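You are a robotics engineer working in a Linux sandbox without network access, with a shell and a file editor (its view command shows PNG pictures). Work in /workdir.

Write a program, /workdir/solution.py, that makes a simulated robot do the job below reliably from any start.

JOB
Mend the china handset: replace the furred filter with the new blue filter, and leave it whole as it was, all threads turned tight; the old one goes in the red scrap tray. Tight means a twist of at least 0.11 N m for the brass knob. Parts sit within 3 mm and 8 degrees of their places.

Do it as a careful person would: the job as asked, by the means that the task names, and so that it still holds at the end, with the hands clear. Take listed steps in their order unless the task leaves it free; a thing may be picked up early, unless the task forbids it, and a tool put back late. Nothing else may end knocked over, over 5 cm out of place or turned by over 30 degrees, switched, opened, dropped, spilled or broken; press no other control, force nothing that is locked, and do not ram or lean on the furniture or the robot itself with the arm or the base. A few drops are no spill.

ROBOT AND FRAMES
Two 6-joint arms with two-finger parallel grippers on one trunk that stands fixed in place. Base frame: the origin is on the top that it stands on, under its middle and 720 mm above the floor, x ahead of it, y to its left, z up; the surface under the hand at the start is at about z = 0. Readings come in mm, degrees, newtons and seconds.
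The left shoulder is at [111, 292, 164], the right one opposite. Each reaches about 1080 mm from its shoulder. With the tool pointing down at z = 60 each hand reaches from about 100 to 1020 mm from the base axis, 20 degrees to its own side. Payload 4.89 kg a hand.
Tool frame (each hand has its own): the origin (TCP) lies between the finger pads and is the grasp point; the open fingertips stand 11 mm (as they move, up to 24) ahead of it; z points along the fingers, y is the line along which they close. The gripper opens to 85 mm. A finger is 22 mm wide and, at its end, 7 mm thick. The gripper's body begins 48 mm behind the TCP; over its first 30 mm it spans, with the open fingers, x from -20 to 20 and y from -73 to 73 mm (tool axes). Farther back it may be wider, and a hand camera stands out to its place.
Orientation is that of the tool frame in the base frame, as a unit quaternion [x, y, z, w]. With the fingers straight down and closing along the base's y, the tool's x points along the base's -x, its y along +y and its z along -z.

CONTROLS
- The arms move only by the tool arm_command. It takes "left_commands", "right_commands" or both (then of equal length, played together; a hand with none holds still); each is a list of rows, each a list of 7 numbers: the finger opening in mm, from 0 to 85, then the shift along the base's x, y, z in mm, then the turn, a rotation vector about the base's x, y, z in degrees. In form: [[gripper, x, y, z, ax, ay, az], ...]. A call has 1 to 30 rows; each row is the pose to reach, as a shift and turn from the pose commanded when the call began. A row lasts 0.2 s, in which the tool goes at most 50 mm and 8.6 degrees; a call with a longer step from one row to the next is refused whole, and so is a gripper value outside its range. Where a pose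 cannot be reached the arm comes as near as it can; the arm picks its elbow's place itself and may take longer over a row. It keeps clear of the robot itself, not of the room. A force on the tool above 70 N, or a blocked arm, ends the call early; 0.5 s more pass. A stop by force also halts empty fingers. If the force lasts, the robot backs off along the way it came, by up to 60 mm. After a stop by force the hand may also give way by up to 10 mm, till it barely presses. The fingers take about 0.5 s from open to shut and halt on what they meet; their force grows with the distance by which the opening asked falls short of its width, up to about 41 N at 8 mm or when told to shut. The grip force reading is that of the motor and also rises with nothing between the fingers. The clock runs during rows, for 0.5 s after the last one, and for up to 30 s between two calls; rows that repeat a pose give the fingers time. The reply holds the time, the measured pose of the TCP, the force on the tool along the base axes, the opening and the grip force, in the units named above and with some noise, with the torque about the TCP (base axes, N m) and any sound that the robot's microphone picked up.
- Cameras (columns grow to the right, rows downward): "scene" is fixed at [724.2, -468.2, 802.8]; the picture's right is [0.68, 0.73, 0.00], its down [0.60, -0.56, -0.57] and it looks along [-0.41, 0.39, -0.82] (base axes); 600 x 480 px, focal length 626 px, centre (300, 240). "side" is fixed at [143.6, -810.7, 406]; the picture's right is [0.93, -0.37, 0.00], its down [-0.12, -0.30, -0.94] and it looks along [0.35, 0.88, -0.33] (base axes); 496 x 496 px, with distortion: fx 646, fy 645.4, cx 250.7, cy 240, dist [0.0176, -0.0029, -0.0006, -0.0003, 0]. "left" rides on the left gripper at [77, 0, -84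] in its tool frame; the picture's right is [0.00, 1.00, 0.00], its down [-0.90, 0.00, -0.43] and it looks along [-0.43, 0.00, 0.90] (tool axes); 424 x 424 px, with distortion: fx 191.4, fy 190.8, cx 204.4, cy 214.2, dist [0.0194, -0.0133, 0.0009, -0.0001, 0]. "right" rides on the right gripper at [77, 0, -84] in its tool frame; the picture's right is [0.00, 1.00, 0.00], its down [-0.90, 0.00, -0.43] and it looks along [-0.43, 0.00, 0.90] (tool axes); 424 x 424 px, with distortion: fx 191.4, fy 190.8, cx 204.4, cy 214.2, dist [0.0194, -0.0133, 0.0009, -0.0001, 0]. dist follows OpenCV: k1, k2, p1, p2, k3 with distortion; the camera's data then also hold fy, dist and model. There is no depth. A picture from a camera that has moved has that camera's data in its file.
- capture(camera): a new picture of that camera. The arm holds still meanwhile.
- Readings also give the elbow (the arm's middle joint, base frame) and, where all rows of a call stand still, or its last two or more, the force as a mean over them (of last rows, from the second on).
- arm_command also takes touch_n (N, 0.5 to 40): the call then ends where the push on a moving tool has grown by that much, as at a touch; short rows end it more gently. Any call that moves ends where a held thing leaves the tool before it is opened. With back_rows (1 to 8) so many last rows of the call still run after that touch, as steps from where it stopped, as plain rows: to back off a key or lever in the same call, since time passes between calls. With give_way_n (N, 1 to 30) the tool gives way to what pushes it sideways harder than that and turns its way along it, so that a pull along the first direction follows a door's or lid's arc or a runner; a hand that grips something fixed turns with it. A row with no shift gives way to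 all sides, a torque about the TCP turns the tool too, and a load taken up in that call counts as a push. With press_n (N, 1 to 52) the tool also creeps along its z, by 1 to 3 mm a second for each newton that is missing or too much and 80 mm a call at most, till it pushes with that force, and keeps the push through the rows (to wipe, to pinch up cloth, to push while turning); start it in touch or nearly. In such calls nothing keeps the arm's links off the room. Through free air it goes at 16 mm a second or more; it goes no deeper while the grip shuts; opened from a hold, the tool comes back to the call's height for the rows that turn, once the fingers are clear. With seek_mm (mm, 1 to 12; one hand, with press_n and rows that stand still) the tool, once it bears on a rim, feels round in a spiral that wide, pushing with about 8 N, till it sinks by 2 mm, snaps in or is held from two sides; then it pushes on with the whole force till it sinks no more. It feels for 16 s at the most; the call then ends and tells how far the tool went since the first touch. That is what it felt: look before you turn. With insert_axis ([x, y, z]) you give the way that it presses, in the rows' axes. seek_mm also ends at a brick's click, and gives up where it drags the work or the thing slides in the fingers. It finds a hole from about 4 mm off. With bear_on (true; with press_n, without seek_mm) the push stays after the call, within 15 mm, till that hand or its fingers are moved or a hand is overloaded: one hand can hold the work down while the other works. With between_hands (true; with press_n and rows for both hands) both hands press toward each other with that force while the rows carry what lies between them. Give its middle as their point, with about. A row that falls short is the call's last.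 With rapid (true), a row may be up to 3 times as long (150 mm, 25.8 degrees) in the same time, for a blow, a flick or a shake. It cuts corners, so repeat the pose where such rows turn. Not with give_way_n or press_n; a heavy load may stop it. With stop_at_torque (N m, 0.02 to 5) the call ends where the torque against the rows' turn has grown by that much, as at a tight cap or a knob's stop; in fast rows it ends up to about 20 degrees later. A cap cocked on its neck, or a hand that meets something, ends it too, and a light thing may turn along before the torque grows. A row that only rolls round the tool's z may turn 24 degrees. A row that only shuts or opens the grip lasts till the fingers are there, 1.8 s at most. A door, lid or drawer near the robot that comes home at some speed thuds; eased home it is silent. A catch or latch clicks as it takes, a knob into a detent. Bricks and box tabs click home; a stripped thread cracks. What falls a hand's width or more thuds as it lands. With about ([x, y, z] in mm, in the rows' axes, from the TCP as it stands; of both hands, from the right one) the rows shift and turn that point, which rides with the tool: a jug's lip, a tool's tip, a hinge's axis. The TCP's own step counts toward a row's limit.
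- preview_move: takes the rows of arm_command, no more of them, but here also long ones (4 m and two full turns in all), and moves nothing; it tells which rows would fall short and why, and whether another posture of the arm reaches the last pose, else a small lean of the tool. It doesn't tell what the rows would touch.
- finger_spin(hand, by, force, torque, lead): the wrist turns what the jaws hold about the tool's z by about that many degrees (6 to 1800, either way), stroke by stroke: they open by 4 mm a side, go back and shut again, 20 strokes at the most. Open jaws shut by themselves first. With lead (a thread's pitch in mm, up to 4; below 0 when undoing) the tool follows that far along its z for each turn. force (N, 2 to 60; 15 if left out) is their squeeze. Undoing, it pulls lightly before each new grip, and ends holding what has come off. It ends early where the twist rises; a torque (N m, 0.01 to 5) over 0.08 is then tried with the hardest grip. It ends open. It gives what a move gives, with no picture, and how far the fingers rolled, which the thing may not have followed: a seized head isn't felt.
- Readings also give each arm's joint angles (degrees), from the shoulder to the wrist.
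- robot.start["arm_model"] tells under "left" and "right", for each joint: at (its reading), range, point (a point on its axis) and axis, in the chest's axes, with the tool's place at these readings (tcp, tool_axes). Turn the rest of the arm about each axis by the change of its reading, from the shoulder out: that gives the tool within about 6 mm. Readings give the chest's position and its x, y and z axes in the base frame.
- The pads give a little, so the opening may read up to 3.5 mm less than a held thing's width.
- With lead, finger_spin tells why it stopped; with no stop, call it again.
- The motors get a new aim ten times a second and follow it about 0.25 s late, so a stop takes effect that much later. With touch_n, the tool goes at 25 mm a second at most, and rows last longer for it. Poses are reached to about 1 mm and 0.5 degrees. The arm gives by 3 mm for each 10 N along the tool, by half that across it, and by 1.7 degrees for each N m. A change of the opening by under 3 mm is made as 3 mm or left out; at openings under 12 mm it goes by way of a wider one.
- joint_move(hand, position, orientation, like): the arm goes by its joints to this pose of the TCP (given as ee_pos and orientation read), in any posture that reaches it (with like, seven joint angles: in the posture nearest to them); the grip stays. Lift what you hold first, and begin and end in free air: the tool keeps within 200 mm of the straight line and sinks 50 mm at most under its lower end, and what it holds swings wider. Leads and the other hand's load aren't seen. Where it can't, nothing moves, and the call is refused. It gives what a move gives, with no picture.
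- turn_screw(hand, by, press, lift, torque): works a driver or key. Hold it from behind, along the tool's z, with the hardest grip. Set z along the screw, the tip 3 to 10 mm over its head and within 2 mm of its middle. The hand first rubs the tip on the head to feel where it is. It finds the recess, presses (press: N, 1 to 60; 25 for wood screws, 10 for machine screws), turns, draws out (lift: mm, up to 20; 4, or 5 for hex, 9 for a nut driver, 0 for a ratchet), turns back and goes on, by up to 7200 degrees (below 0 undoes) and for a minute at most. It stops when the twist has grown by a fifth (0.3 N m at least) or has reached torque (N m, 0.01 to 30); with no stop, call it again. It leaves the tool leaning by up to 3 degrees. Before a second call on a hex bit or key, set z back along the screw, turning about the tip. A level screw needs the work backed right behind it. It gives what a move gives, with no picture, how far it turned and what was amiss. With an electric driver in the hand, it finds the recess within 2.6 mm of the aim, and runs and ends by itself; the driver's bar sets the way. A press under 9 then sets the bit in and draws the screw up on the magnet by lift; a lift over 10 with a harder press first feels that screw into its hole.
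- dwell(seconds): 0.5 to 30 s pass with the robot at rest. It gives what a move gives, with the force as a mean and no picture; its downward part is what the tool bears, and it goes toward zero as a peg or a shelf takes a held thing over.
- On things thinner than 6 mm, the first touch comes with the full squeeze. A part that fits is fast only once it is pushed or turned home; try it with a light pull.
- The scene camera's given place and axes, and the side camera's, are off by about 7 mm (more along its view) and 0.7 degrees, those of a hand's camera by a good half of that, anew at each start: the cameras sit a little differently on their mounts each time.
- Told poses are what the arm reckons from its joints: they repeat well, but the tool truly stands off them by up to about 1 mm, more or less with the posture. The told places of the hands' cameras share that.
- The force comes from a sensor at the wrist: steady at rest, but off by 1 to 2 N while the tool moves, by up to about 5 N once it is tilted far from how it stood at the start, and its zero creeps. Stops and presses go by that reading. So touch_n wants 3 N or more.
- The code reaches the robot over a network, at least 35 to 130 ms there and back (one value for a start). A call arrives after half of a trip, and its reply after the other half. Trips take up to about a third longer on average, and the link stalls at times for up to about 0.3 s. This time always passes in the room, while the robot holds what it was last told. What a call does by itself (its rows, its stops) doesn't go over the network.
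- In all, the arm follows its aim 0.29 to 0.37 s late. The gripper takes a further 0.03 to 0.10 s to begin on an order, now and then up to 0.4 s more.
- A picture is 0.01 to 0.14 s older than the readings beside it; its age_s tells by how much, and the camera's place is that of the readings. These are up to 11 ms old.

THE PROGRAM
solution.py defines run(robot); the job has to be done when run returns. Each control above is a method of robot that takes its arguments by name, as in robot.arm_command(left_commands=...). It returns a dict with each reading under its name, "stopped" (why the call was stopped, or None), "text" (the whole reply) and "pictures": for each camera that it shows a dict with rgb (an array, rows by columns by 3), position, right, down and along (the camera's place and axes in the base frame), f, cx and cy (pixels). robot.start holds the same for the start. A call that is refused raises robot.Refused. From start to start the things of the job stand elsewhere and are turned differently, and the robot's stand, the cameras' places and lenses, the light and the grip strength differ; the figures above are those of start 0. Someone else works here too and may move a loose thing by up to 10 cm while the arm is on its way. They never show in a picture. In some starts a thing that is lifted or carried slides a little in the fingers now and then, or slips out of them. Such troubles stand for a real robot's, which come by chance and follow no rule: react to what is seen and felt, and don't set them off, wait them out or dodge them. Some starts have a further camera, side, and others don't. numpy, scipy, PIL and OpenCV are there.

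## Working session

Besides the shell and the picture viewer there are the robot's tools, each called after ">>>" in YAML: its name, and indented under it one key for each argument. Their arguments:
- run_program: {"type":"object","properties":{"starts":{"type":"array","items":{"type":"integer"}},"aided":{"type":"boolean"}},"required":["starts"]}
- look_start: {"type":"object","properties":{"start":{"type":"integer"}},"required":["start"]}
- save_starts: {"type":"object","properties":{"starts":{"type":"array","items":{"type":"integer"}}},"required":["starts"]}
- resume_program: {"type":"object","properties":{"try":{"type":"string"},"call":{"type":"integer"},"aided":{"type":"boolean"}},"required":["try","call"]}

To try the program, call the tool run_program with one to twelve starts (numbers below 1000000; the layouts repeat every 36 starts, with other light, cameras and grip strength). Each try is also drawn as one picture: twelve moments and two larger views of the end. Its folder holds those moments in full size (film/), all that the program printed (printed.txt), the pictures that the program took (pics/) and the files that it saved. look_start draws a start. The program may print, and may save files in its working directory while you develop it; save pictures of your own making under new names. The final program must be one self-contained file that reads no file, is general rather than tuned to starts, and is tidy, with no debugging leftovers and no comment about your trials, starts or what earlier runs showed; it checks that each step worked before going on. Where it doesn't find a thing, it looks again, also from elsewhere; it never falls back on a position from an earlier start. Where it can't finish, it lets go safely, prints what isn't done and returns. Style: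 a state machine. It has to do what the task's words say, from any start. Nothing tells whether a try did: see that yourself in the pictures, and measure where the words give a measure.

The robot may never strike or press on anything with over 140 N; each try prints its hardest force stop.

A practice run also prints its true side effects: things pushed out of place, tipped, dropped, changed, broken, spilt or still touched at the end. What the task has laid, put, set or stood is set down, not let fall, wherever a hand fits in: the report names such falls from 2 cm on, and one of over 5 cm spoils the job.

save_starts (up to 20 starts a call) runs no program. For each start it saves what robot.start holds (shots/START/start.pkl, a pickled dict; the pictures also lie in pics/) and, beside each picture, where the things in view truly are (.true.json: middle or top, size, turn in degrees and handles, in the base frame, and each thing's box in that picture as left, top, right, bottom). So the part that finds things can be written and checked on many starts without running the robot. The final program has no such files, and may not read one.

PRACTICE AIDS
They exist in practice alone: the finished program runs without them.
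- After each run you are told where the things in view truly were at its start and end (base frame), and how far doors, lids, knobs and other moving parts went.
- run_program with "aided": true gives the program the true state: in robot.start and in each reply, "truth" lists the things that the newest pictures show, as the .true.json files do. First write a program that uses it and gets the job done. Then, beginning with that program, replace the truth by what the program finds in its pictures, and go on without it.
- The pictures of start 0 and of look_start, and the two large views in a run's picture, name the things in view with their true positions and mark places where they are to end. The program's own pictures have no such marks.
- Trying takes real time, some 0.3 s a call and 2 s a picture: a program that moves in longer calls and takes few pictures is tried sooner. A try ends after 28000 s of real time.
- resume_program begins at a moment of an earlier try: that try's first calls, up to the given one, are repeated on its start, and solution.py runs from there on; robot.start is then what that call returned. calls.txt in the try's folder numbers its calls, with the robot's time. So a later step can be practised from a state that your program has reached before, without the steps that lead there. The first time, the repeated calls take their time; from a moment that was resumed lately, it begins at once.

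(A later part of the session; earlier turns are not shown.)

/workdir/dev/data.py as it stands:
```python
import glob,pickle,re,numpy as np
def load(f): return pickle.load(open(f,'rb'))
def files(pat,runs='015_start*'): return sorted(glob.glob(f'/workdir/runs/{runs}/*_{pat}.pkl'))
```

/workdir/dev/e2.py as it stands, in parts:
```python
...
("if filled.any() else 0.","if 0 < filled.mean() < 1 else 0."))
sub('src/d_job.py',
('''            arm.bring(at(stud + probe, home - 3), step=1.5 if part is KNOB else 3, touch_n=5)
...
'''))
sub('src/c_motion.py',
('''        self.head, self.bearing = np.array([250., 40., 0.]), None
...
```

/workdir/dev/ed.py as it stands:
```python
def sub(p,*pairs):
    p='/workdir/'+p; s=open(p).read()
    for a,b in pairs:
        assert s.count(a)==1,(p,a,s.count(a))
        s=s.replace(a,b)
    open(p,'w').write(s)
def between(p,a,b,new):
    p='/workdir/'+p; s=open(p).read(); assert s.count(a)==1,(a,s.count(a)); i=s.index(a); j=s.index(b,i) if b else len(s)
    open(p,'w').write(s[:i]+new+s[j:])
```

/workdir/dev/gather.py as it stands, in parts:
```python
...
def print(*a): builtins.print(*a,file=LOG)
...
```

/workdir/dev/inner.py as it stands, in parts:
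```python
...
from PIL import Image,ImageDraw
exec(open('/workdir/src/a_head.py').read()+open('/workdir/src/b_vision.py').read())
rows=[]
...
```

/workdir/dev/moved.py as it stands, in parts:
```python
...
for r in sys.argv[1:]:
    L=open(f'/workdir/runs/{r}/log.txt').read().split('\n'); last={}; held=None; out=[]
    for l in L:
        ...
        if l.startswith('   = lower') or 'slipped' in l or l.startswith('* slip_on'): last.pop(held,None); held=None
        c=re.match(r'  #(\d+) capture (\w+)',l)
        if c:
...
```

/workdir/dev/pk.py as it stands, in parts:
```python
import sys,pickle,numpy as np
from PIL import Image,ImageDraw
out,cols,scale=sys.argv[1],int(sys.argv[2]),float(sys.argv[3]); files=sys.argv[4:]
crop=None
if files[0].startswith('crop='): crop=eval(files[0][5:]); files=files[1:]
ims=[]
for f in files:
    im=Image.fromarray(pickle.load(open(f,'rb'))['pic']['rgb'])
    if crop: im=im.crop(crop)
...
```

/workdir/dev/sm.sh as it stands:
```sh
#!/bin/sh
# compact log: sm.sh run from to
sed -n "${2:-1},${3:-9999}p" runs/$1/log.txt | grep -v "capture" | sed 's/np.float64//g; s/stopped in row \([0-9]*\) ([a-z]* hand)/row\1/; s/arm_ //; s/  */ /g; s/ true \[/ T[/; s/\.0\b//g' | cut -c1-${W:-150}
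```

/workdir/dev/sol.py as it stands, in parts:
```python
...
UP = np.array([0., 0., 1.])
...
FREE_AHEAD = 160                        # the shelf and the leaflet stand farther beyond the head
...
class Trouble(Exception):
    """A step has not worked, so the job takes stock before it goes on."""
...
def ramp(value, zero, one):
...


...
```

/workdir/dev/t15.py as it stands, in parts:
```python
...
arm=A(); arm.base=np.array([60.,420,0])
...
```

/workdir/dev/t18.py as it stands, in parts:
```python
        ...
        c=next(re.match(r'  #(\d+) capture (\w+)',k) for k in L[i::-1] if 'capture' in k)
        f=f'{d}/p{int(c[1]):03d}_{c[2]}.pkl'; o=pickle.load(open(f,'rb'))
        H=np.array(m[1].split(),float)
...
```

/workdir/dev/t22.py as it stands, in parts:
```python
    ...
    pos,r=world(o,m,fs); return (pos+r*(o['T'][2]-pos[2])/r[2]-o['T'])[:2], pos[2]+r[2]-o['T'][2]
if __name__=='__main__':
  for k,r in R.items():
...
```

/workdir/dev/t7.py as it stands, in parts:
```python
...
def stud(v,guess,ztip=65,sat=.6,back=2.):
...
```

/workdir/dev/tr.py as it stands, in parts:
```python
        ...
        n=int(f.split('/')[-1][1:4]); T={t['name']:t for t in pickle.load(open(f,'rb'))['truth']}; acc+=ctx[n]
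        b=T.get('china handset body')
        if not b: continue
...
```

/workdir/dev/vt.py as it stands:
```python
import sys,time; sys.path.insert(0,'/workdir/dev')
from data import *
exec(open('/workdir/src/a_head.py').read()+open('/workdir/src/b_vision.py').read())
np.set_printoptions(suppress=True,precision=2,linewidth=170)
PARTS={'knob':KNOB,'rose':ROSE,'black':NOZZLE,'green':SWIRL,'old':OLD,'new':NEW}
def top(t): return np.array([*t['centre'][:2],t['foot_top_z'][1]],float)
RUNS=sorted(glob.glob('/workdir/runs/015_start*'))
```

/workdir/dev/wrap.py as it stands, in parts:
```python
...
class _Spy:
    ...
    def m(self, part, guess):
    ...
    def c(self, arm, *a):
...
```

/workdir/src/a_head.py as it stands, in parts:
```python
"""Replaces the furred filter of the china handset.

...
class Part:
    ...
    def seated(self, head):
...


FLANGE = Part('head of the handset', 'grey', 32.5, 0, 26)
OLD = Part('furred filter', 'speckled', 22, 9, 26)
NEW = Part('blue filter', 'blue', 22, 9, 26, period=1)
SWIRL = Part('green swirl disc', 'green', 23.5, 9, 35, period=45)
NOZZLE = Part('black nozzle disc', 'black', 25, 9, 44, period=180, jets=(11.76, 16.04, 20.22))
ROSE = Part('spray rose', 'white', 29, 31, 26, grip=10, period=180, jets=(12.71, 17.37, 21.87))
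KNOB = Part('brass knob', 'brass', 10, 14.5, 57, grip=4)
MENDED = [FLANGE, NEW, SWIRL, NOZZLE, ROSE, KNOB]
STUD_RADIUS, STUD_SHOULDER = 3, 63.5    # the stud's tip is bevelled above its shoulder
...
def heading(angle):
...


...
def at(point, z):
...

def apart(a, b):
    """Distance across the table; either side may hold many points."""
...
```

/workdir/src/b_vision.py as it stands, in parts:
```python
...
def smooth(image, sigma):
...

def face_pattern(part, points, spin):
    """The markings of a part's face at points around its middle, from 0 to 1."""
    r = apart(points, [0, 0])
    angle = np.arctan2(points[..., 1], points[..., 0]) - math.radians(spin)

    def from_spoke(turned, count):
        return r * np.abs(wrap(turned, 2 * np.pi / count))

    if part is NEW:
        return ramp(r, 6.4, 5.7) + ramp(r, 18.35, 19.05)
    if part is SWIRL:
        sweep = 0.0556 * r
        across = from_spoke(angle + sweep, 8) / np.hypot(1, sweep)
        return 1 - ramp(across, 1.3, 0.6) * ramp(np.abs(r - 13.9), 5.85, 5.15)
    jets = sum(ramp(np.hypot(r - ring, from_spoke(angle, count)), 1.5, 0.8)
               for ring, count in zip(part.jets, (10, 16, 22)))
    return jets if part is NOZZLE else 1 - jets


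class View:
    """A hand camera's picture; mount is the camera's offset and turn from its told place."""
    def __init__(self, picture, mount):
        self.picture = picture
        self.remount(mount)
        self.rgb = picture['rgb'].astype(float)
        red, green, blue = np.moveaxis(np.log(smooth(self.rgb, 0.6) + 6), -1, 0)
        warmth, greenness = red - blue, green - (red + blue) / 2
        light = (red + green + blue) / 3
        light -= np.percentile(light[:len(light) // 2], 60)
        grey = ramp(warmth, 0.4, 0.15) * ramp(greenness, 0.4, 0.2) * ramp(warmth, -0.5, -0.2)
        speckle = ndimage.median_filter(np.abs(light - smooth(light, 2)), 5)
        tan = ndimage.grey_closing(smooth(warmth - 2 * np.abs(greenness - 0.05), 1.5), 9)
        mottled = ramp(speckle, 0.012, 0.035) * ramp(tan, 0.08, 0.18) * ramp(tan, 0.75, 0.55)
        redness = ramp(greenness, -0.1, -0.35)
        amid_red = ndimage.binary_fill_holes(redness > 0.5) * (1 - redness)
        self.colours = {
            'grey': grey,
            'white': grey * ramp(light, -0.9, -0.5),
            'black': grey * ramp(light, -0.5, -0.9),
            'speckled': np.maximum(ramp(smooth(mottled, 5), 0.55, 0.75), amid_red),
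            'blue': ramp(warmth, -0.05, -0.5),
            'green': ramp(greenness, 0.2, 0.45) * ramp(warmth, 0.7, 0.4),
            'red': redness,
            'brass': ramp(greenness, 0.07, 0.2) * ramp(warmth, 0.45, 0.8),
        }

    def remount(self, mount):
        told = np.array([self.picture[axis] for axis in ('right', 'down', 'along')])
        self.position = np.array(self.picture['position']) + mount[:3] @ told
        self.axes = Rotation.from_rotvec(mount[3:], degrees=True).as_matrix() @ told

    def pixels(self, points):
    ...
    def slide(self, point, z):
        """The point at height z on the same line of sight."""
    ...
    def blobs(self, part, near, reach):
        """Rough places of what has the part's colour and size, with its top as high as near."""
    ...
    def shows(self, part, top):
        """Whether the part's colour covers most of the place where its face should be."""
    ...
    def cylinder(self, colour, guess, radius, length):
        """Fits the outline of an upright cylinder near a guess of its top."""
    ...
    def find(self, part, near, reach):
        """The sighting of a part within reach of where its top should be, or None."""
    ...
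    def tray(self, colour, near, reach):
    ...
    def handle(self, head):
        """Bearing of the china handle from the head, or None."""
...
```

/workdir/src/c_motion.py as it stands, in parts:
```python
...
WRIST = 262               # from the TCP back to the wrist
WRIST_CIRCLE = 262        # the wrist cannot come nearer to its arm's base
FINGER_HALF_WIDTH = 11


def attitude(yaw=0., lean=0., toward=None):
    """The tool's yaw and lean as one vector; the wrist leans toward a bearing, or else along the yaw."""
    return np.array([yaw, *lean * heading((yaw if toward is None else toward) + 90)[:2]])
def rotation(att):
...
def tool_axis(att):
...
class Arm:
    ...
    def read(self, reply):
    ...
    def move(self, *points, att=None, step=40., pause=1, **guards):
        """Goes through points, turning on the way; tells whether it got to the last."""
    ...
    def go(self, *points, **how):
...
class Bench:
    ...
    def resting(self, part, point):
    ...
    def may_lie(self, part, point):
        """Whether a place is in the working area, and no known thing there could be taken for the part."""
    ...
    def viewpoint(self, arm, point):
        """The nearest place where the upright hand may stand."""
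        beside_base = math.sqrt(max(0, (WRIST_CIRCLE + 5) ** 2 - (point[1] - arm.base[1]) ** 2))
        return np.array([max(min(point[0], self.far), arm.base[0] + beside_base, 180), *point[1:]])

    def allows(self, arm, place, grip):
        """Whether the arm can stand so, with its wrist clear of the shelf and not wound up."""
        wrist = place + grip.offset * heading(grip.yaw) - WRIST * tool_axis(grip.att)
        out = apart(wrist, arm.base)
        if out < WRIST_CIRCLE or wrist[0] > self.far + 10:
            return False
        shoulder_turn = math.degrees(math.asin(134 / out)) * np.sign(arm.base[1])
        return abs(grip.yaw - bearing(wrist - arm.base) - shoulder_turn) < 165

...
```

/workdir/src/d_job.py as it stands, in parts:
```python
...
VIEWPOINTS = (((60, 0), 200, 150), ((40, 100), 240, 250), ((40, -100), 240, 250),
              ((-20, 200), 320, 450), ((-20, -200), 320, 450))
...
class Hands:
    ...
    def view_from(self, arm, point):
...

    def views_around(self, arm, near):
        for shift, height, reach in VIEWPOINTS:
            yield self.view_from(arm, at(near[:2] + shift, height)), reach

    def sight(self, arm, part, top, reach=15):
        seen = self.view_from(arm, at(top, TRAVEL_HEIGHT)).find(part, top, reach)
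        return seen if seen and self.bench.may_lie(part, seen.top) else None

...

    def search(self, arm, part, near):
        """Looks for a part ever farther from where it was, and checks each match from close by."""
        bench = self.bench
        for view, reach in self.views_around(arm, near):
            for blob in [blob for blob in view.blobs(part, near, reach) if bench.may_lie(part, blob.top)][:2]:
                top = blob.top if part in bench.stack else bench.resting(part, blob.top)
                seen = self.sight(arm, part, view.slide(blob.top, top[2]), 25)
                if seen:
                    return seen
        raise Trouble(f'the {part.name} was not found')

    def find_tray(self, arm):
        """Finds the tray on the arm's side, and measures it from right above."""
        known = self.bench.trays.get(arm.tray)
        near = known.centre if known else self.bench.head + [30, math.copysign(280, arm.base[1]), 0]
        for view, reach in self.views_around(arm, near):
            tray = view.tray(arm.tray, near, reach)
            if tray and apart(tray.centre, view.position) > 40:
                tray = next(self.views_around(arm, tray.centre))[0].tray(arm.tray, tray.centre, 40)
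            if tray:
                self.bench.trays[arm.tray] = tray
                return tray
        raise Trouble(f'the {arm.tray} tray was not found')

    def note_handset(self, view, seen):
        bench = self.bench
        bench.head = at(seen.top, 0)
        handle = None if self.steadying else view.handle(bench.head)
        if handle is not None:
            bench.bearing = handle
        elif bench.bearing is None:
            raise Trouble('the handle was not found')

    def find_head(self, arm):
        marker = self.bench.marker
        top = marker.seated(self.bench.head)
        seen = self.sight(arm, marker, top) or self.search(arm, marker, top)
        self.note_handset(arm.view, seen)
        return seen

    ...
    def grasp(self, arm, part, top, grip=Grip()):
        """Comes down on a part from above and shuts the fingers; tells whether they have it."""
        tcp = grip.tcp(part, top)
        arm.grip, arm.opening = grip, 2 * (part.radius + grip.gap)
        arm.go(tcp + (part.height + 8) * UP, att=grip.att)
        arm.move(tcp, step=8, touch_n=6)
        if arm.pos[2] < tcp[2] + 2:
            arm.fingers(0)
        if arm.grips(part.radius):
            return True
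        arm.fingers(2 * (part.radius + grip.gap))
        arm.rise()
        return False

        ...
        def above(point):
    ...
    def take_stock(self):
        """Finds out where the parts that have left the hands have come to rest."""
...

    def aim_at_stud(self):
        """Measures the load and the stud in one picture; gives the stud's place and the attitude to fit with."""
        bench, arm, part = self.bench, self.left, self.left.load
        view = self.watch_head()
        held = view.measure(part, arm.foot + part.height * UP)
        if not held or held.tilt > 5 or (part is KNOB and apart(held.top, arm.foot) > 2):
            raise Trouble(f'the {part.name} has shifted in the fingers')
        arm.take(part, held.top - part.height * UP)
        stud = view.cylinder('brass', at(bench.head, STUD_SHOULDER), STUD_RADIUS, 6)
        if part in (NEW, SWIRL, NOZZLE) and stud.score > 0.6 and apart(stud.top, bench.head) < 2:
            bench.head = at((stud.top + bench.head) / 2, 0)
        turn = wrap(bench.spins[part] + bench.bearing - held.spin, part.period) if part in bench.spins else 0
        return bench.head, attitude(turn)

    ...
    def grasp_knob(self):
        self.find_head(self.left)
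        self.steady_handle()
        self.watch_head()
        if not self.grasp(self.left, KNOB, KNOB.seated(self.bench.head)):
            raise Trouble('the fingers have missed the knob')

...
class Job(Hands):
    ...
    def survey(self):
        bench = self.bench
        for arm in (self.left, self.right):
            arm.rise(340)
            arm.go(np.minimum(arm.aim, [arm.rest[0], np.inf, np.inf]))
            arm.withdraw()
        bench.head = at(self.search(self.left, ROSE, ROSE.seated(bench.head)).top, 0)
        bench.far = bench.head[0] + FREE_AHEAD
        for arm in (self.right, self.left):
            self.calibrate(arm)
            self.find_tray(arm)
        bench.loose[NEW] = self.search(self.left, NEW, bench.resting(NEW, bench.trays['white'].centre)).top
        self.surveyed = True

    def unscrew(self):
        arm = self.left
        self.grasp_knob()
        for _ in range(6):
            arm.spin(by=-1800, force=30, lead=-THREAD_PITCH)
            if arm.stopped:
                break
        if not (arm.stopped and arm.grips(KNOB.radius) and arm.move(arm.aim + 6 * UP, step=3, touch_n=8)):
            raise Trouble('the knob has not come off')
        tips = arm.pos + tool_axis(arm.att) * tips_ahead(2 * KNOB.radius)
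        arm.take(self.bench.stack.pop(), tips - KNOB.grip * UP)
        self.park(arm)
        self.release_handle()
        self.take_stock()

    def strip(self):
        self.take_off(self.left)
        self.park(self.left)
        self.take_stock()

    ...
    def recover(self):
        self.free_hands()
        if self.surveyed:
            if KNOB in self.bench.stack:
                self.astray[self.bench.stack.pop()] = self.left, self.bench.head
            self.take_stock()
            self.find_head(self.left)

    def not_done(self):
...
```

```bash
cd /workdir; W=150 dev/sm.sh 021_start313 360 378; echo == 314;  W=150 dev/sm.sh 021_start314 274 280;  W=150 dev/sm.sh 021_start314 335 346; echo == 318; W=150 dev/sm.sh 021_start318 192 203; W=150 dev/sm.sh 021_start318 345 375
```

```text
!!! INJECT shift H 15 [32 -72 0]
 measure spray rose [281 -18.3 105.1] -> [280.9 -19.2 105.1] s0.95 tilt 0 spin 90.2 T[281 -19 90] yaw -90 tilt 0
 = aim_at_stud [278.7 -90.4 0][-1.3 0 0]
* slip_on [278.7 -90.4 0] [-1.3 0 0]
 #240 t549 l 6r [0 -2 -71 0 0 0 -1] -> [278.4 -89.7 103] w 58.1 g 38.6 F [-0 0 -0] Tz -0.01 
 #241 t553 l 19r [0 0 -0 -54 0 0 0] {'touch_n': 5} -> [279.3 -90.4 53.5] w 58.1 g 38.6 F [-0 -0 -0] Tz -0.03 STOP row19: the force on the tool changed
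 #242 t555 l 3r [71 0 0 0 0 0 0] -> [279 -90.2 54.6] w 71.4 g 0.1 F [-0 -0 0] Tz -0.02 
 #243 t556 l 3r [71 0 0 51 0 0 0] -> [278.9 -90.1 105.1] w 71.4 g 0.1 F [-0 0 -0] Tz -0.03 
 #244 t557 l 2r [85 -0 -0 -0 0 0 1] -> [278.9 -90.1 105.2] w 85 g 0.2 F [-0 0 -1] Tz -0.03 
 measure spray rose [272.7 -85.9 57] -> None T[276 -88 28] yaw -89 tilt 29
 #246 t559 l 2r [85 1 -1 -0 0 0 0] -> [279.4 -91.1 105.4] w 85 g 0.1 F [-0 0 -0] Tz -0.02 
 measure spray rose [279.5 -88.1 31] -> None T[276 -88 28] yaw -89 tilt 29
* search left spray rose [279.5 -91.1 31]
 #248 t562 l 4r [85 60 -0 95 0 0 0] -> [339.7 -90.7 199.9] w 85 g 0 F [-0 -0 0] Tz -0.03 
 #250 t564 l 5r [85 -93 -69 -95 0 0 0] -> [245.7 -160 105.2] w 85 g 0 F [0 0 -0] Tz -0.01 
== 314
!!! INJECT shift H 12 [14 97 0]
 measure green swirl disc [331.5 42.4 82.9] -> [331.3 42.3 82.9] s0.93 tilt 0.5 spin 3.6 T[332 42 78] yaw -89 tilt 0
 = aim_at_stud [310.8 139.5 0][-0.4 0 0]
* slip_on [310.8 139.5 0] [-0.4 0 0]
 #179 t479 l 8r [0 -21 97 0 0 0 -0] -> [310.9 139.7 96.6] w 46.8 g 43.1 F [0 -1 -1] Tz 0 
 #180 t483 l 17r [0 0 -0 -45 0 0 0] {'touch_n': 5} -> [311.6 139.4 51.7] w 46.8 g 42.3 F [-0 0 -0] Tz -0.01 
!!! TROUBLE the green swirl disc has not met the handset
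 measure black nozzle disc [245.3 122.3 9] -> [246.8 122.3 9] s0.94 tilt 0.1 spin 90.7 T[247 122 5] yaw -89 tilt 0
!!! INJECT shift G 10 [54 -33 0]
* grasp left black nozzle disc [300.6 89.1 9] Grip(yaw=0, lean=0, offset=(0), gap=6.5)
 #217 t532 l 3r [63 54 -33 -25 0 0 0] -> [301 87.8 43.6] w 64 g 2.8 F [-4 2 11] Tz -0.13 
!!! TROUBLE the left hand did not get through: out of reach
* recover
 #218 t533 l 3r [63 0 0 61 0 0 0] -> [300.3 89.1 100.1] w 63.1 g 0.1 F [0 -0 -1] Tz -0.02 
!!! TROUBLE the left hand did not get through: out of reach
* recover
 #219 t534 l 2r [63 0 0 5 0 0 0] -> [300.4 89 105.4] w 63.1 g 0.2 F [0 0 -2] Tz -0.02 
 #220 t536 l 3r [85 -4 -46 -0 -0 -0 -0] -> [296.9 42.5 105.1] w 85.3 g 0 F [0 0 -0] Tz -0.01 
== 318
 #128 t393 r 10r [85 -43 307 -135 0 0 0] -> [194.2 149.5 105.2] w 85.2 g 0.1 F [-1 1 0] Tz -0.01 
 measure head of the handset [191.8 169.1 26] -> None 
 #130 t394 r 3r [85 50 -19 -0 0 0 0] -> [244.5 129.9 105] w 85.2 g 0 F [-1 0 -0] Tz -0.03 
 measure head of the handset [245.8 145.1 26] -> None 
 #132 t397 r 7r [85 -64 13 215 0 0 0] -> [179.9 142.4 320.3] w 85.2 g 0.1 F [-1 1 -1] Tz -0.02 
 #134 t398 r 8r [85 0 141 -215 0 0 0] -> [179.9 195.4 239] w 85.2 g 0 F [-0 0 0] Tz -0.02 
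!!! TROUBLE the right hand did not get through: out of reach
* recover
 #135 t402 r 16r [85 160 -535 61 -1 0 -0] -> [339.7 -339.9 300] w 85.2 g 0.1 F [-1 1 0] Tz -0.05 
* search left green swirl disc [162.3 -42.5 9]
 #228 t535 l 4r [85 42 -0 95 0 0 0] -> [222.6 -42.2 200.1] w 85.2 g 0.1 F [0 0 -1] Tz -0.02 
 #230 t537 l 4r [85 -42 24 -95 0 0 0] -> [179.8 -18.6 105.1] w 85.2 g 0 F [0 -0 -0] Tz 0.01 
 measure green swirl disc [123.3 -18.5 9] -> [122.7 -18.4 9] s0.94 tilt 5.8 spin 7.9 
* fit
* pick_up left green swirl disc
 #232 t539 l 2r [85 0 0 -0 0 0 0] -> [179.9 -18.6 105.2] w 85.2 g 0 F [0 -0 -0] Tz 0.01 
 #234 t541 l 4r [67 -57 0 -0 0 0 -20] -> [122.8 -18.2 105.1] w 67.2 g 0 F [1 0 -0] Tz 0 
 #235 t542 l 4r [67 -0 -0 -41 0 0 0] -> [123 -18.4 64] w 67.2 g 0.1 F [1 -0 -0] Tz 0 
 measure green swirl disc [124.2 -18.4 9] -> None 
 measure green swirl disc [125.7 -18.4 9] -> None 
 measure green swirl disc [127.2 -18.4 9] -> None 
* search left green swirl disc [122.7 -18.4 9]
 #237 t545 l 3r [67 0 0 41 0 0 0] -> [122.7 -18.1 105] w 67.2 g 0.1 F [0 -0 -1] Tz -0.03 
 #238 t546 l 4r [85 60 -0 95 0 0 20] -> [182.2 -18.2 200.8] w 85.2 g 0.1 F [0 0 -0] Tz -0.01 
 #240 t548 l 4r [85 -3 -0 -95 0 0 0] -> [179.7 -18.3 105.4] w 85.2 g 0 F [0 1 -0] Tz -0.01 
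 measure green swirl disc [122.7 -18.4 9] -> [122.5 -18.6 9] s0.94 tilt 5.5 spin 7.9 
* find_tray left
 #242 t551 l 8r [85 125 214 95 0 0 0] -> [304.4 194.8 200.1] w 85.2 g 0.1 F [0 0 0] Tz -0.01 
 = find_tray [245 195.4 4] 62.1
 #244 t553 l 8r [85 -125 -214 -95 0 0 0] -> [179.4 -18.7 104.7] w 85.2 g 0 F [0 0 -0] Tz -0.02 
 #246 t556 l 4r [67 -57 0 0 0 0 -20] -> [122.3 -18.8 104.8] w 67.2 g 0 F [1 0 -1] Tz -0.01 
 #247 t557 l 4r [67 0 0 -41 0 0 0] -> [122.7 -18.6 63.7] w 67.2 g 0 F [1 0 0] Tz 0.02 
 measure green swirl disc [130 -18.6 9] -> None 
```

```bash
cd /workdir; W=130 dev/sm.sh 021_start318 169 180;  W=130 dev/sm.sh 021_start318 325 344; python3 dev/pk.py dev/o.png 4 0.8 runs/021_start318/p119_right.pkl runs/021_start318/p227_left.pkl runs/021_start318/p231_left.pkl runs/021_start318/p236_left.pkl || ls runs/021_start318/*.pkl | sed 's/.*\///' | tr '\n' ' '
```

```text
 #112 t374 r 11r [85 -127 331 -95 0 0 0] -> [197 -56.8 104.7] w 85.2 g 0 F [-1 1 -0] Tz -0.03 
 measure head of the handset [196.3 -57.4 26] -> None 
* search right head of the handset [197.8 -57.4 26]
 #114 t376 r 4r [85 60 -0 95 0 0 0] -> [258.2 -57.1 199.6] w 85.2 g 0.1 F [-1 0 0] Tz -0.02 
 #116 t378 r 6r [85 -59 -122 -95 0 0 0] -> [199.6 -178.5 104.7] w 85.2 g 0 F [-0 1 0] Tz -0.01 
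 measure head of the handset [194.8 -181.9 26] -> None 
 measure head of the handset [194.8 -157.9 26] -> None 
 #118 t380 r 5r [85 -2 121 0 0 0 0] -> [197.8 -56.8 104.4] w 85.2 g 0.1 F [-1 1 -0] Tz -0.01 
 #215 t517 l 4r [60 0 0 -17 0 0 0] {'touch_n': 6} -> [327.5 -78.1 22.9] w 60.4 g 0.1 F [0 0 -1] Tz 0.01 
 #216 t519 l 3r [0 0 0 0 0 0 0] -> [327.5 -78.1 23.1] w 46.8 g 39.7 F [0 0 -1] Tz -0.02 
 = pick_up True
 #217 t520 l 6r [0 0 0 45 0 0 0] -> [327.7 -78.3 67.4] w 46.8 g 39.3 F [0 0 -1] Tz -0.01 
 #218 t522 l 5r [0 -95 24 30 0 0 0] -> [233 -54.2 97.2] w 46.4 g 38.1 F [1 -0 -1] Tz -0.03 
* aim_at_stud
 measure blue filter [198.1 -54.5 35] -> [198 -54.4 35] s0.99 tilt 1.1 spin 0 T[197 -54 31] yaw -132 tilt 0
!!! INJECT shift H 13 [-36 12 0]
 measure green swirl disc [233.2 -54.4 83] -> [234.1 -54.2 83] s0.93 tilt 1 spin 10.9 T[233 -54 79] yaw -82 tilt 0
 = aim_at_stud [162 -41.9 0][-7.5 0 0]
* slip_on [162 -41.9 0] [-7.5 0 0]
 #220 t525 l 6r [0 -72 13 0 0 0 -8] -> [160.8 -42 97.1] w 46.4 g 37.9 F [0 0 -0] Tz -0.01 
 #221 t528 l 16r [0 0 0 -45 0 0 0] {'touch_n': 5} -> [161.1 -42.4 57.4] w 46.4 g 38.1 F [-0 1 0] Tz -0.01 STOP row15: the force on
 #222 t530 l 3r [60 0 0 0 0 0 0] -> [161.1 -42.4 57.4] w 60.4 g 0.1 F [-0 0 -0] Tz 0.01 
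 #223 t531 l 3r [60 0 0 48 0 0 0] -> [160.8 -41.9 104.7] w 60.4 g 0.1 F [0 -0 -1] Tz -0.01 
 #224 t532 l 2r [85 19 0 0 -0 0 7] -> [180.4 -41.4 104.7] w 85.2 g 0.1 F [0 0 -1] Tz 0 
 #226 t534 l 2r [85 -0 -1 0 0 0 0] -> [179.6 -42 104.9] w 85.2 g 0 F [0 0 -1] Tz -0.01 
```

View /workdir/dev/o.png

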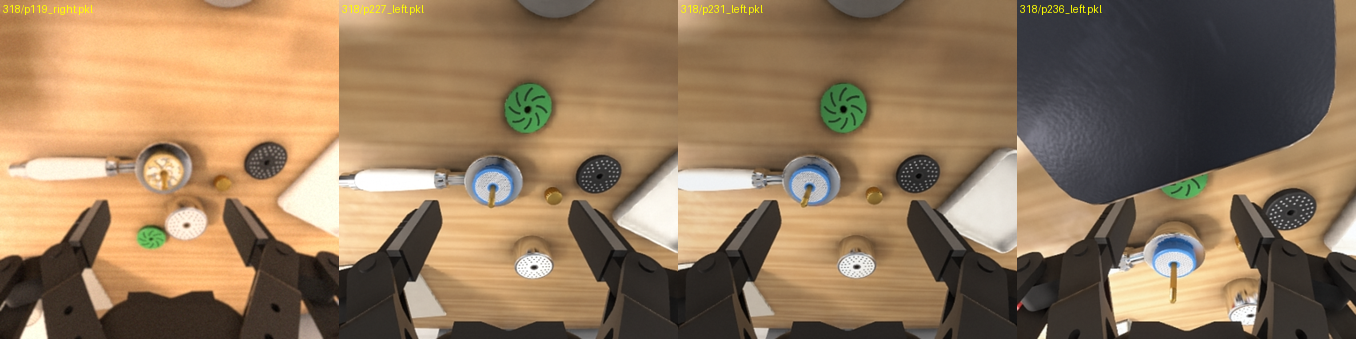

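```bash
cd /workdir && cat > dev/reg.py <<'EOF'
# offline regression of the colour-dependent finders: reg.py [gain_red_blue brightness]
import sys,re,glob,pickle,os,time
os.environ['OMP_NUM_THREADS']=os.environ['OPENBLAS_NUM_THREADS']='1'
from collections import defaultdict
from multiprocessing import Pool
exec(open('/workdir/src/a_head.py').read()+open(os.environ.get('VIS','/workdir/src/b_vision.py')).read())
cv2.setNumThreads(1)
np.set_printoptions(suppress=True,precision=2,linewidth=170)
NAME={'furred filter':OLD,'blue filter':NEW,'green swirl disc':SWIRL,'black nozzle disc':NOZZLE,'spray rose':ROSE,'brass knob':KNOB}
def cases():
    out=[]
    for d in sorted(glob.glob('/workdir/runs/0*_start*')):
        if int(d.split('/')[-1][:3])<17 or not os.path.exists(d+'/log.txt'): continue
        L=open(d+'/log.txt').read(); m=[np.array(x.split(),float) for x in re.findall(r'= mount \[(.*?)\]',L)]
        M={'right':m[0],'left':m[1]} if len(m)>1 else {'right':np.zeros(6),'left':np.zeros(6)}
        done=set()
        for f in sorted(glob.glob(d+'/p*.pkl')):
            o=pickle.load(open(f,'rb')); side=f.split('_')[-1][:-4]; pos=np.array(o['pic']['position']); T={t['name']:t for t in o['truth'] or []}
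            if abs(o['pic']['right'][1])<.95: continue
            tcp=pos+[77,0,-84]; tests=[]
            b=T.get('china handset body'); H=at(np.array(b['centre'])-72*heading(b['yaw']),0) if b else None
            on=[NAME[n] for n,t in T.items() if n in NAME and H is not None and apart(t['centre'],H)<4 and t['centre'][2]<66]
            for n,t in T.items():
                if n in NAME and not t.get('tilt'):
                    P=NAME[n]; z=t['centre'][2]+P.height/2; top=at(t['centre'],min((P.height,P.height+4,P.seat+P.height),key=lambda h:abs(h-z)))
                    if abs(top[2]-z)>2: continue
                    if P in on and (P is OLD or any(q.seat+q.height>top[2] and q is not KNOB for q in on)): continue
                    if tcp[2]<110 and apart(tcp,top)<25 and not P.period: tests.append((P.colour+(' on' if P in on else '')+(' low' if tcp[2]<90 else ''),'find',P.name,top))
                    if 190<tcp[2]<210 and apart(tcp-[60,0,0],top)<90 and P not in on or P is ROSE and 190<tcp[2]<230 and apart(tcp-[60,0,0],top)<130: tests.append(('blob '+P.colour,'blob',P.name,top))
                if 'tray' in n and 190<tcp[2]<210 and apart(pos,t['centre'])<60: tests.append((n[:3]+' tray','tray',n.split()[0],at(t['centre'],0)))
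            if H is not None and 95<tcp[2]<110 and apart(tcp,H)<40:
                if ROSE in on and ('handle',side) not in done: tests.append(('handle','handle',b['yaw'],H))
                if on==[OLD]: tests+=[('flange old '+side,'find',FLANGE.name,at(H,26)),('old on','shows',1,H)]
                if on==[]: tests+=[('flange bare','find',FLANGE.name,at(H,26)),('old off','shows',0,H),('stud','stud',0,H)]
            tests=[t for t in tests if (t[0],side) not in done]; done|={(t[0],side) for t in tests}
            if tests: out.append((f,M[side],tests))
    return out
PARTS={p.name:p for p in (FLANGE,OLD,NEW,SWIRL,NOZZLE,ROSE,KNOB)}
def one(a):
    (f,M,tests),k,g=a; pic=pickle.load(open(f,'rb'))['pic']
    if (k,g)!=(1,1):
        rgb=pic['rgb'].astype(float); new=rgb*[k,1,1/k]*g; pic['rgb']=np.clip(np.where(rgb.min(-1,keepdims=True)>252,np.maximum(new,245),new),0,255).astype(np.uint8)
    v=View(pic,M); out=[]
    for name,kind,x,top in tests:
        if kind=='find': s=v.find(PARTS[x],top+[2,-2,0],15); r=s and (apart(s.top,top),s.score)
        if kind=='blob': r=next(((apart(s.top,top),s.score) for s in v.blobs(PARTS[x],top,120)[:2] if apart(s.top,top)<20),None)
        if kind=='tray': s=v.tray(x,top,40); r=s and (apart(s.centre,top),1)
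        if kind=='handle': s=v.handle(top); r=s is not None and (abs(s-x),1)
        if kind=='shows': r=v.shows(OLD,OLD.seated(top))==x and (0,1)
        if kind=='stud': s=v.cylinder('brass',at(top,STUD_SHOULDER),3,6); r=s.score>.6 and (apart(s.top,top),s.score)
        out.append((name,f.split('start')[1][:-4].replace('_left','l').replace('_right','r'),r))
    return out
if __name__=='__main__':
    if not os.path.exists('/tmp/cases.pkl'): pickle.dump(cases(),open('/tmp/cases.pkl','wb'))
    C=pickle.load(open('/tmp/cases.pkl','rb')); only=os.environ.get('ONLY')
    if only: C=[(f,M,[t for t in T if re.search(only,t[0])]) for f,M,T in C]; C=[c for c in C if c[2]]
    casts=[tuple(map(float,a.split(','))) for a in sys.argv[1:]] or [(1,1)]; table=defaultdict(str); miss=defaultdict(list)
    with Pool(2) as p:
        for k,g in casts:
            R=defaultdict(list)
            for o in p.map(one,[(c,k,g) for c in C],8):
                for name,f,r in o: R[name].append((f,r))
            for name,v in R.items():
                ok=np.array([r for f,r in v if r] or [(0,0)]); bad=[f for f,r in v if not r]
                table[name]+=f'| {len(bad):2d}/{len(v):<3d} e{np.median(ok[:,0]):.1f}/{ok[:,0].max():<4.1f} s{ok[:,1].min():.2f} '
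                if (k,g)==casts[0]: miss[name]=bad[:3]
    for name in sorted(table): print(f'{name:16s}',table[name],*miss[name])
EOF
cd dev && time python3 reg.py 1,1 1.1,1.1 0.9,1
```

```text
blob black       |  0/7   e0.0/2.1  s0.53 |  0/7   e1.5/2.1  s0.34 |  0/7   e0.0/2.1  s0.52 
blob blue        |  0/37  e0.0/2.1  s0.48 |  0/37  e1.5/2.1  s0.21 |  0/37  e0.0/2.1  s0.45 
blob brass       |  0/12  e1.8/3.4  s0.74 |  0/12  e1.5/3.4  s0.74 |  0/12  e2.1/4.2  s0.59 
blob green       |  0/2   e0.8/1.5  s0.92 |  0/2   e0.8/1.5  s0.93 |  0/2   e0.8/1.5  s0.91 
blob speckled    |  0/39  e0.0/2.1  s0.72 |  0/39  e0.0/2.1  s0.56 |  0/39  e0.0/2.1  s0.78 
blob white       |  0/91  e1.5/7.5  s0.52 |  0/91  e1.5/8.5  s0.21 |  7/91  e1.5/15.3 s0.21 
brass            |  0/41  e0.7/2.1  s0.73 |  0/41  e0.7/2.2  s0.64 |  0/41  e0.8/2.2  s0.67 
brass low        |  0/34  e0.7/1.9  s0.76 |  0/34  e0.8/1.9  s0.66 |  0/34  e0.8/2.0  s0.68 
brass on         |  0/92  e0.6/6.0  s0.66 |  0/92  e0.6/6.1  s0.79 |  8/92  e0.8/5.3  s0.55 
flange bare      |  0/37  e0.9/1.9  s0.84 |  0/37  e0.9/2.8  s0.54 | 10/37  e1.0/1.8  s0.52 
flange old left  |  0/6   e1.1/1.3  s0.81 |  2/6   e1.1/1.4  s0.59 |  1/6   e1.3/1.4  s0.60 
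flange old right |  1/40  e0.8/2.1  s0.59 |  6/40  e1.0/4.7  s0.51 | 10/40  e0.8/1.8  s0.53  318/p113r
handle           |  1/92  e0.5/1.8  s1.00 |  0/92  e0.8/1.5  s1.00 | 39/92  e0.5/1.2  s1.00  317/p011r
old off          |  0/37  e0.0/0.0  s1.00 |  0/37  e0.0/0.0  s1.00 |  0/37  e0.0/0.0  s1.00 
old on           |  0/46  e0.0/0.0  s1.00 |  1/46  e0.0/0.0  s1.00 | 40/46  e0.0/0.0  s1.00 
red tray         |  0/44  e0.7/1.9  s1.00 |  0/44  e0.8/1.9  s1.00 |  0/44  e0.7/1.9  s1.00 
speckled         |  0/18  e1.3/2.3  s0.55 |  0/18  e1.1/2.1  s0.51 |  4/18  e1.1/2.1  s0.89 
speckled low     |  0/4   e1.6/2.0  s0.62 |  0/4   e1.3/2.5  s0.56 |  4/4   e0.0/0.0  s0.00 
stud             |  0/37  e0.9/2.0  s0.75 |  0/37  e0.8/2.2  s0.75 |  0/37  e1.0/1.8  s0.66 
whi tray         |  0/44  e0.8/1.9  s1.00 |  2/44  e0.9/2.1  s1.00 | 13/44  e0.9/10.5 s1.00 
real	2m7.628s
user	3m48.870s
sys	0m15.741s
```

```bash
cd /workdir && cat > dev/t21.py <<'EOF'
from vt import *
R=[]
for d in sorted(glob.glob('/workdir/runs/0[12][19]_start*')):
    for side in ('left','right'):
        E=[];F=sorted(glob.glob(f'{d}/p*_{side}.pkl'))
        if len(F)<5: continue
        for f in F:
            p=pickle.load(open(f,'rb'))['pic']; r,g,b=np.moveaxis(np.log(p['rgb'][:212:3,::3]+6.),-1,0); w=r-b
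            E.append([np.median(w),np.percentile(w,60),np.percentile(w,70),np.median(g-(r+b)/2),p['position'][2]])
        E=np.array(E); D=E[:,:4]-np.median(E[:,:4],0)
        R+=[(*x,z,f[-22:]) for x,z,f in zip(D,E[:,4],F)]
A=np.array([r[:5] for r in R]); print(len(A),'sd',A[:,:4].std(0)); print(np.percentile(A[:,:4],[0,.5,2,98,99.5,100],axis=0))
seen=set()
for i in np.argsort(A[:,0]):
    if R[i][5][:3] not in seen and len(seen)<6: seen.add(R[i][5][:3]); print(A[i],R[i][5])
EOF
cd dev && python3 t21.py; cp ../src/b_vision.py /tmp/v_old.py; cat > e3.py <<'EOF'
from ed import *
between('src/b_vision.py','        red, green, blue = np.moveaxis','    def remount','''        self.colours = colour_maps(self.rgb)

''')
sub('src/b_vision.py',('''def face_pattern(part, points, spin):''','''def colour_maps(rgb):
    """How well each pixel fits each colour, from 0 to 1, judged against the table to undo a colour cast."""
    red, green, blue = np.moveaxis(np.log(smooth(rgb, 0.6) + 6), -1, 0)
    warmth, greenness, light = (channel - np.percentile(channel[:len(channel) // 2], 60) for channel in
                                (red - blue, green - (red + blue) / 2, (red + green + blue) / 3))
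    grey = ramp(warmth, -0.15, -0.4) * ramp(warmth, -1.05, -0.75) * ramp(greenness, 0.34, 0.14)
    speckle = ndimage.median_filter(np.abs(light - smooth(light, 2)), 5)
    tan = ndimage.grey_closing(smooth(warmth - 2 * np.abs(greenness), 1.5), 9)
    mottled = ramp(speckle, 0.012, 0.035) * ramp(tan, -0.5, -0.4) * ramp(tan, 0.2, 0)
    redness = ramp(greenness, -0.16, -0.41)
    amid_red = ndimage.binary_fill_holes(redness > 0.5) * (1 - redness)
    return {
        'grey': grey,
        'white': grey * ramp(light, -0.9, -0.5),
        'black': grey * ramp(light, -0.5, -0.9),
        'speckled': np.maximum(ramp(smooth(mottled, 5), 0.55, 0.75), amid_red),
        'blue': ramp(warmth, -0.6, -1.05),
        'green': ramp(greenness, 0.14, 0.39) * ramp(warmth, 0.15, -0.15),
        'red': redness,
        'brass': ramp(greenness, 0.01, 0.14) * ramp(warmth, -0.1, 0.25),
    }


def face_pattern(part, points, spin):'''))
EOF
python3 e3.py; python3 reg.py 1,1 1.1,1.1 0.9,1
```

```text
1926 sd [0.09 0.08 0.05 0.01]
[[-0.69 -0.69 -0.7  -0.1 ]
 [-0.67 -0.66 -0.18 -0.09]
 [-0.1  -0.06 -0.05 -0.02]
 [ 0.04  0.03  0.02  0.01]
 [ 0.05  0.04  0.16  0.01]
 [ 0.07  0.08  0.38  0.06]]
[ -0.69  -0.69  -0.7   -0.1  148.5 ] start318/p272_left.pkl
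[ -0.14  -0.12  -0.11   0.06 189.7 ] tart318/p019_right.pkl
blob black       |  0/7   e0.0/2.1  s0.53 |  0/7   e0.0/2.1  s0.54 |  0/7   e0.0/2.1  s0.53 
blob blue        |  0/37  e0.0/2.1  s0.51 |  0/37  e1.5/2.1  s0.33 |  0/37  e1.5/2.1  s0.48 
blob brass       |  0/12  e1.8/4.2  s0.78 |  0/12  e1.8/3.4  s0.72 |  0/12  e1.8/4.2  s0.76 
blob green       |  0/2   e0.8/1.5  s0.92 |  0/2   e0.8/1.5  s0.92 |  0/2   e0.8/1.5  s0.92 
blob speckled    |  0/39  e0.0/2.1  s0.80 |  0/39  e0.0/2.1  s0.82 |  0/39  e0.0/2.1  s0.80 
blob white       |  0/91  e1.5/8.5  s0.54 |  0/91  e1.5/8.5  s0.54 |  0/91  e1.5/8.5  s0.55 
brass            |  0/41  e0.7/2.1  s0.81 |  0/41  e0.7/2.1  s0.80 |  0/41  e0.7/2.1  s0.80 
brass low        |  0/34  e0.7/1.9  s0.83 |  0/34  e0.7/1.9  s0.83 |  0/34  e0.7/1.9  s0.83 
brass on         |  0/92  e0.6/6.0  s0.79 |  0/92  e0.6/5.9  s0.72 |  0/92  e0.6/5.9  s0.79 
flange bare      |  0/37  e0.9/1.9  s0.84 |  0/37  e0.9/1.9  s0.77 |  0/37  e0.9/1.9  s0.84 
flange old left  |  0/6   e1.1/1.4  s0.82 |  0/6   e1.1/1.4  s0.82 |  0/6   e1.1/1.4  s0.82 
flange old right |  0/40  e0.7/2.0  s0.74 |  1/40  e0.7/2.0  s0.67 |  0/40  e0.7/2.0  s0.73 
handle           |  0/92  e0.5/1.8  s1.00 |  0/92  e0.5/1.5  s1.00 |  0/92  e0.5/1.8  s1.00 
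old off          |  0/37  e0.0/0.0  s1.00 |  0/37  e0.0/0.0  s1.00 |  0/37  e0.0/0.0  s1.00 
old on           |  0/46  e0.0/0.0  s1.00 |  1/46  e0.0/0.0  s1.00 |  0/46  e0.0/0.0  s1.00 
red tray         |  0/44  e0.7/2.0  s1.00 |  0/44  e0.8/2.0  s1.00 |  0/44  e0.7/1.9  s1.00 
speckled         |  0/18  e1.3/2.1  s0.61 |  1/18  e1.3/2.1  s0.64 |  0/18  e1.3/2.1  s0.61 
speckled low     |  0/4   e1.8/1.8  s0.63 |  0/4   e1.8/2.6  s0.63 |  0/4   e1.8/1.8  s0.63 
stud             |  0/37  e0.9/2.0  s0.77 |  0/37  e0.9/2.0  s0.71 |  0/37  e0.9/2.0  s0.76 
whi tray         |  0/44  e0.8/1.8  s1.00 |  0/44  e0.8/1.8  s1.00 |  0/44  e0.8/1.8  s1.00 
```

```bash
cd /workdir/dev && cat > t22.py <<'EOF'
from vt import *
from PIL import Image
R=[]
for d in sorted(glob.glob('/workdir/runs/0*_start*')):
    if int(d.split('/')[-1][:3])<17 or not os.path.exists(d+'/log.txt'): continue
    L=open(d+'/log.txt').read().split('\n'); m=[np.array(x.split(),float) for x in re.findall(r'= mount \[(.*?)\]','\n'.join(L))]
    n=0
    for i,l in enumerate(L):
        if 'measure furred' not in l or 'true' not in l or n>=2: continue
        T=np.array(re.search(r'true \[(.*?)\]',l)[1].split(),float)
        if T[2]>12: continue
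        c=next(re.match(r'  #(\d+) capture (\w+)',k) for k in L[i::-1] if 'capture' in k); f=f'{d}/p{int(c[1]):03d}_{c[2]}.pkl'
        if any(f==r[1] for r in R): continue
        v=View(pickle.load(open(f,'rb'))['pic'],m[0]); top=at(T,T[2]+4.5); n+=1
        s=v.cylinder('speckled',top+[2,1,0],22,9); s=v.cylinder('speckled',s.top,22,9)
        y,x=v.pixels(top).astype(int); y=max(y,60); x=min(max(x,60),364)
        R.append((s.score,f,apart(s.top,top),T[2],np.vstack([v.picture['rgb'][y-60:y+60,x-60:x+60],np.repeat((v.colours['speckled'][y-60:y+60,x-60:x+60,None]*255).astype(np.uint8),3,2)])))
R.sort(key=lambda r:r[0]); print(len(R),[f'{r[0]:.2f} e{r[2]:.1f} z{r[3]:.0f} {r[1][-18:-9]}' for r in R[:12]], 'median',R[len(R)//2][0])
Image.fromarray(np.hstack([r[4] for r in R[:10]])).save('o.png')
EOF
sed -i '1a import os' t22.py; python3 t22.py
```

```text
71 ['0.61 e2.2 z5 187/p129_', '0.63 e1.9 z5 321/p171_', '0.66 e2.0 z5 187/p141_', '0.68 e1.6 z5 321/p158_', '0.71 e1.3 z5 314/p123_', '0.73 e1.6 z5 314/p136_', '0.77 e0.5 z9 316/p152_', '0.82 e0.8 z9 316/p165_', '0.89 e1.0 z9 258/p123_', '0.89 e0.8 z9 270/p137_', '0.89 e0.7 z9 224/p238_', '0.90 e1.9 z9 194/p138_'] median 0.9151677364933388
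```

View /workdir/dev/o.png

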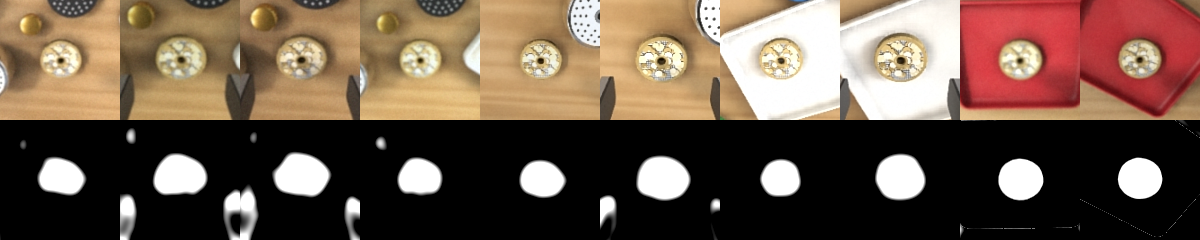

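```bash
cd /workdir; grep -n "STOP" runs/021_start313/log.txt | grep -v "changed\|thread" | cut -c1-210 | head -5; cat > dev/e4.py <<'EOF'
from ed import *
between('src/d_job.py','    def views_around(self','    def sight(self','''    def look_around(self, arm, near, name, spot):
        """Looks from ever farther round a place, till spot(view, reach) gives what is sought."""
        for shift, height, reach in VIEWPOINTS:
            found = spot(self.view_from(arm, at(near[:2] + shift, height)), reach)
            if found is not None:
                return found
        raise Trouble(f'the {name} was not found')

''')
between('src/d_job.py','    def search(self','    def find_head(self','''    def search(self, arm, part, near):
        """Looks round for a part, and checks each match from close by."""
        bench = self.bench

        def spot(view, reach):
            for blob in [blob for blob in view.blobs(part, near, reach) if bench.may_lie(part, blob.top)][:2]:
                top = blob.top if part in bench.stack else bench.resting(part, blob.top)
                seen = self.sight(arm, part, view.slide(blob.top, top[2]), 25)
                if seen:
                    return seen
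            return None

        return self.look_around(arm, near, part.name, spot)

    def find_tray(self, arm):
        """Finds the tray on the arm's side, and measures it from right above."""
        known = self.bench.trays.get(arm.tray)
        near = known.centre if known else self.bench.head + [30, math.copysign(280, arm.base[1]), 0]

        def spot(view, reach):
            tray = view.tray(arm.tray, near, reach)
            if tray and apart(tray.centre, view.position) > 40:
                shift, height, _ = VIEWPOINTS[0]
                return self.view_from(arm, at(tray.centre[:2] + shift, height)).tray(arm.tray, tray.centre, 40)
            return tray

        self.bench.trays[arm.tray] = self.look_around(arm, near, f'{arm.tray} tray', spot)
        return self.bench.trays[arm.tray]

    def note_handset(self, view, seen):
        self.bench.head = at(seen.top, 0)
        handle = None if self.steadying else view.handle(self.bench.head)
        if handle is not None:
            self.bench.bearing = handle

''')
sub('src/d_job.py',
('''        arm.go(tcp + (part.height + 8) * UP, att=grip.att)
        arm.move(tcp, step=8, touch_n=6)
''','''        arm.move(tcp + (part.height + 8) * UP, tcp, att=grip.att, step=8, touch_n=6)
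'''),
('''        bench.far = bench.head[0] + FREE_AHEAD
''','''        bench.far = bench.head[0] + FREE_AHEAD
        bench.bearing = self.look_around(self.left, bench.head, 'handle', lambda view, _: view.handle(bench.head))
'''),
('''    def aim_at_stud(self):''','''    def check_knob(self):
        """Finds out whether the knob is really on the stud."""
        self.find_head(self.left)
        self.astray[self.bench.stack.pop()] = self.left, self.bench.head
        self.take_stock()

    def aim_at_stud(self):'''),
('''        self.find_head(self.left)
        self.astray[self.bench.stack.pop()] = self.left, self.bench.head
        self.take_stock()
        self.astray[OLD]''','''        self.check_knob()
        self.astray[OLD]'''),
('''            if KNOB in self.bench.stack:
                self.astray[self.bench.stack.pop()] = self.left, self.bench.head
            self.take_stock()
            self.find_head(self.left)
''','''            self.take_stock()
            if KNOB in self.bench.stack:
                self.check_knob()
            else:
                self.find_head(self.left)
'''))
sub('src/c_motion.py',
('''FINGER_HALF_WIDTH = 11
''','''FINGER_HALF_WIDTH = 11
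CAMERA = (77, 0, -84)     # a hand camera's place in the tool frame
TRUNK_CIRCLE = 100        # nearer to the trunk than this, a hand camera's view is blocked
CROSSOVER = 190           # how far a hand may go to the other side, where the other hand rests
'''),
('''        beside_base = math.sqrt(max(0, (WRIST_CIRCLE + 5) ** 2 - (point[1] - arm.base[1]) ** 2))
        return np.array([max(min(point[0], self.far), arm.base[0] + beside_base, 180), *point[1:]])
''','''        y = max(point[1], -CROSSOVER) if arm.side == 'left' else min(point[1], CROSSOVER)
        beside_base = math.sqrt(max(0, (WRIST_CIRCLE + 5) ** 2 - (y - arm.base[1]) ** 2))
        nearest = max(arm.base[0] + beside_base, TRUNK_CIRCLE + CAMERA[0])
        return np.array([max(min(point[0], self.far), nearest), y, point[2]])
'''),
('''        """Whether the arm can stand so, with its wrist clear of the shelf and not wound up."""
        wrist = place + grip.offset * heading(grip.yaw) - WRIST * tool_axis(grip.att)
        out = apart(wrist, arm.base)
        if out < WRIST_CIRCLE or wrist[0] > self.far + 10:
''','''        """Whether the arm can stand so, clear of the shelf, with a free view and its wrist not wound up."""
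        tcp = place + grip.offset * heading(grip.yaw)
        wrist, camera = tcp + rotation(grip.att).apply([(0, 0, -WRIST), CAMERA])
        out = apart(wrist, arm.base)
        if out < WRIST_CIRCLE or wrist[0] > self.far + 10 or apart(camera, [0, 0]) < TRUNK_CIRCLE:
'''))
EOF
cd dev && python3 e4.py && cat t15.py | head -50
```

```text
255:  #169 t452 arm_ l 3r [0 0 0 0 0 0 0]  -> [167.2 104.6 23.9] w 1.2 g 0.0 F [0 0 0] Tz -0.02 STOP stopped in row 1 (left hand): the force on the tool passed i 
from sol import *
import json,glob,pickle,time
np.set_printoptions(suppress=True,precision=0,linewidth=170)
class A: pass
arm=A(); arm.base=np.array([60.,420,0])
for n in range(36):
    T={}
    for f in glob.glob(f'/workdir/shots/{n}/pics/*.true.json'):
        for t in json.load(open(f))['things']: T[t['name']]=t
    s=pickle.load(open(f'/workdir/shots/{n}/start.pkl','rb'))
    assert np.allclose(s['chest axes'],np.eye(3),atol=.01) and np.allclose(s['arm_model']['right']['point'][0],[60,-420,0],atol=1),s['chest axes']
    try: H=np.array(T['spray rose']['centre']); W=T['white spares tray']; F=np.array(T['blue filter']['centre']); Rd=T['scrap']
    except KeyError as e: print(n,'missing',e); continue
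    b=Bench(); b.head=at(H,0); b.bearing=-90; b.far=H[0]+FREE_AHEAD; b.trays={'white':Tray(at(W['centre'],4),W['yaw']),'red':Tray(np.array(Rd['top']),Rd['yaw'])}
    b.loose[NEW]=b.resting(NEW,F); out=[]; t0=time.time()
    for p in(KNOB,ROSE,NOZZLE,SWIRL):
        sp=b.free_spot(arm,p,Grip()); b.loose[p]=at(sp,p.height); out.append((sp-b.head)[:2])
    t1=time.time(); g=b.grips(arm,NEW,[])[0]; t2=time.time()
    re=''
    if g.lean or g.offset:
        F0=b.loose.pop(NEW); re=(b.free_spot(arm,NEW,Grip(g.yaw if g.lean else 0,g.lean,g.offset))-b.head)[:2]; b.loose[NEW]=F0
    print(n,H[:2],'W',(np.array(W['centre'])-H)[:2],'R',(np.array(Rd['top'])-H)[:2],'F',(F-W['centre'])[:2],*out,f'y{g.yaw} l{g.lean} o{g.offset:.0f} g{g.gap} room {b.room(NEW,b.loose[NEW],g):.1f}',re,f'{t1-t0:.1f} {t2-t1:.1f}')
```

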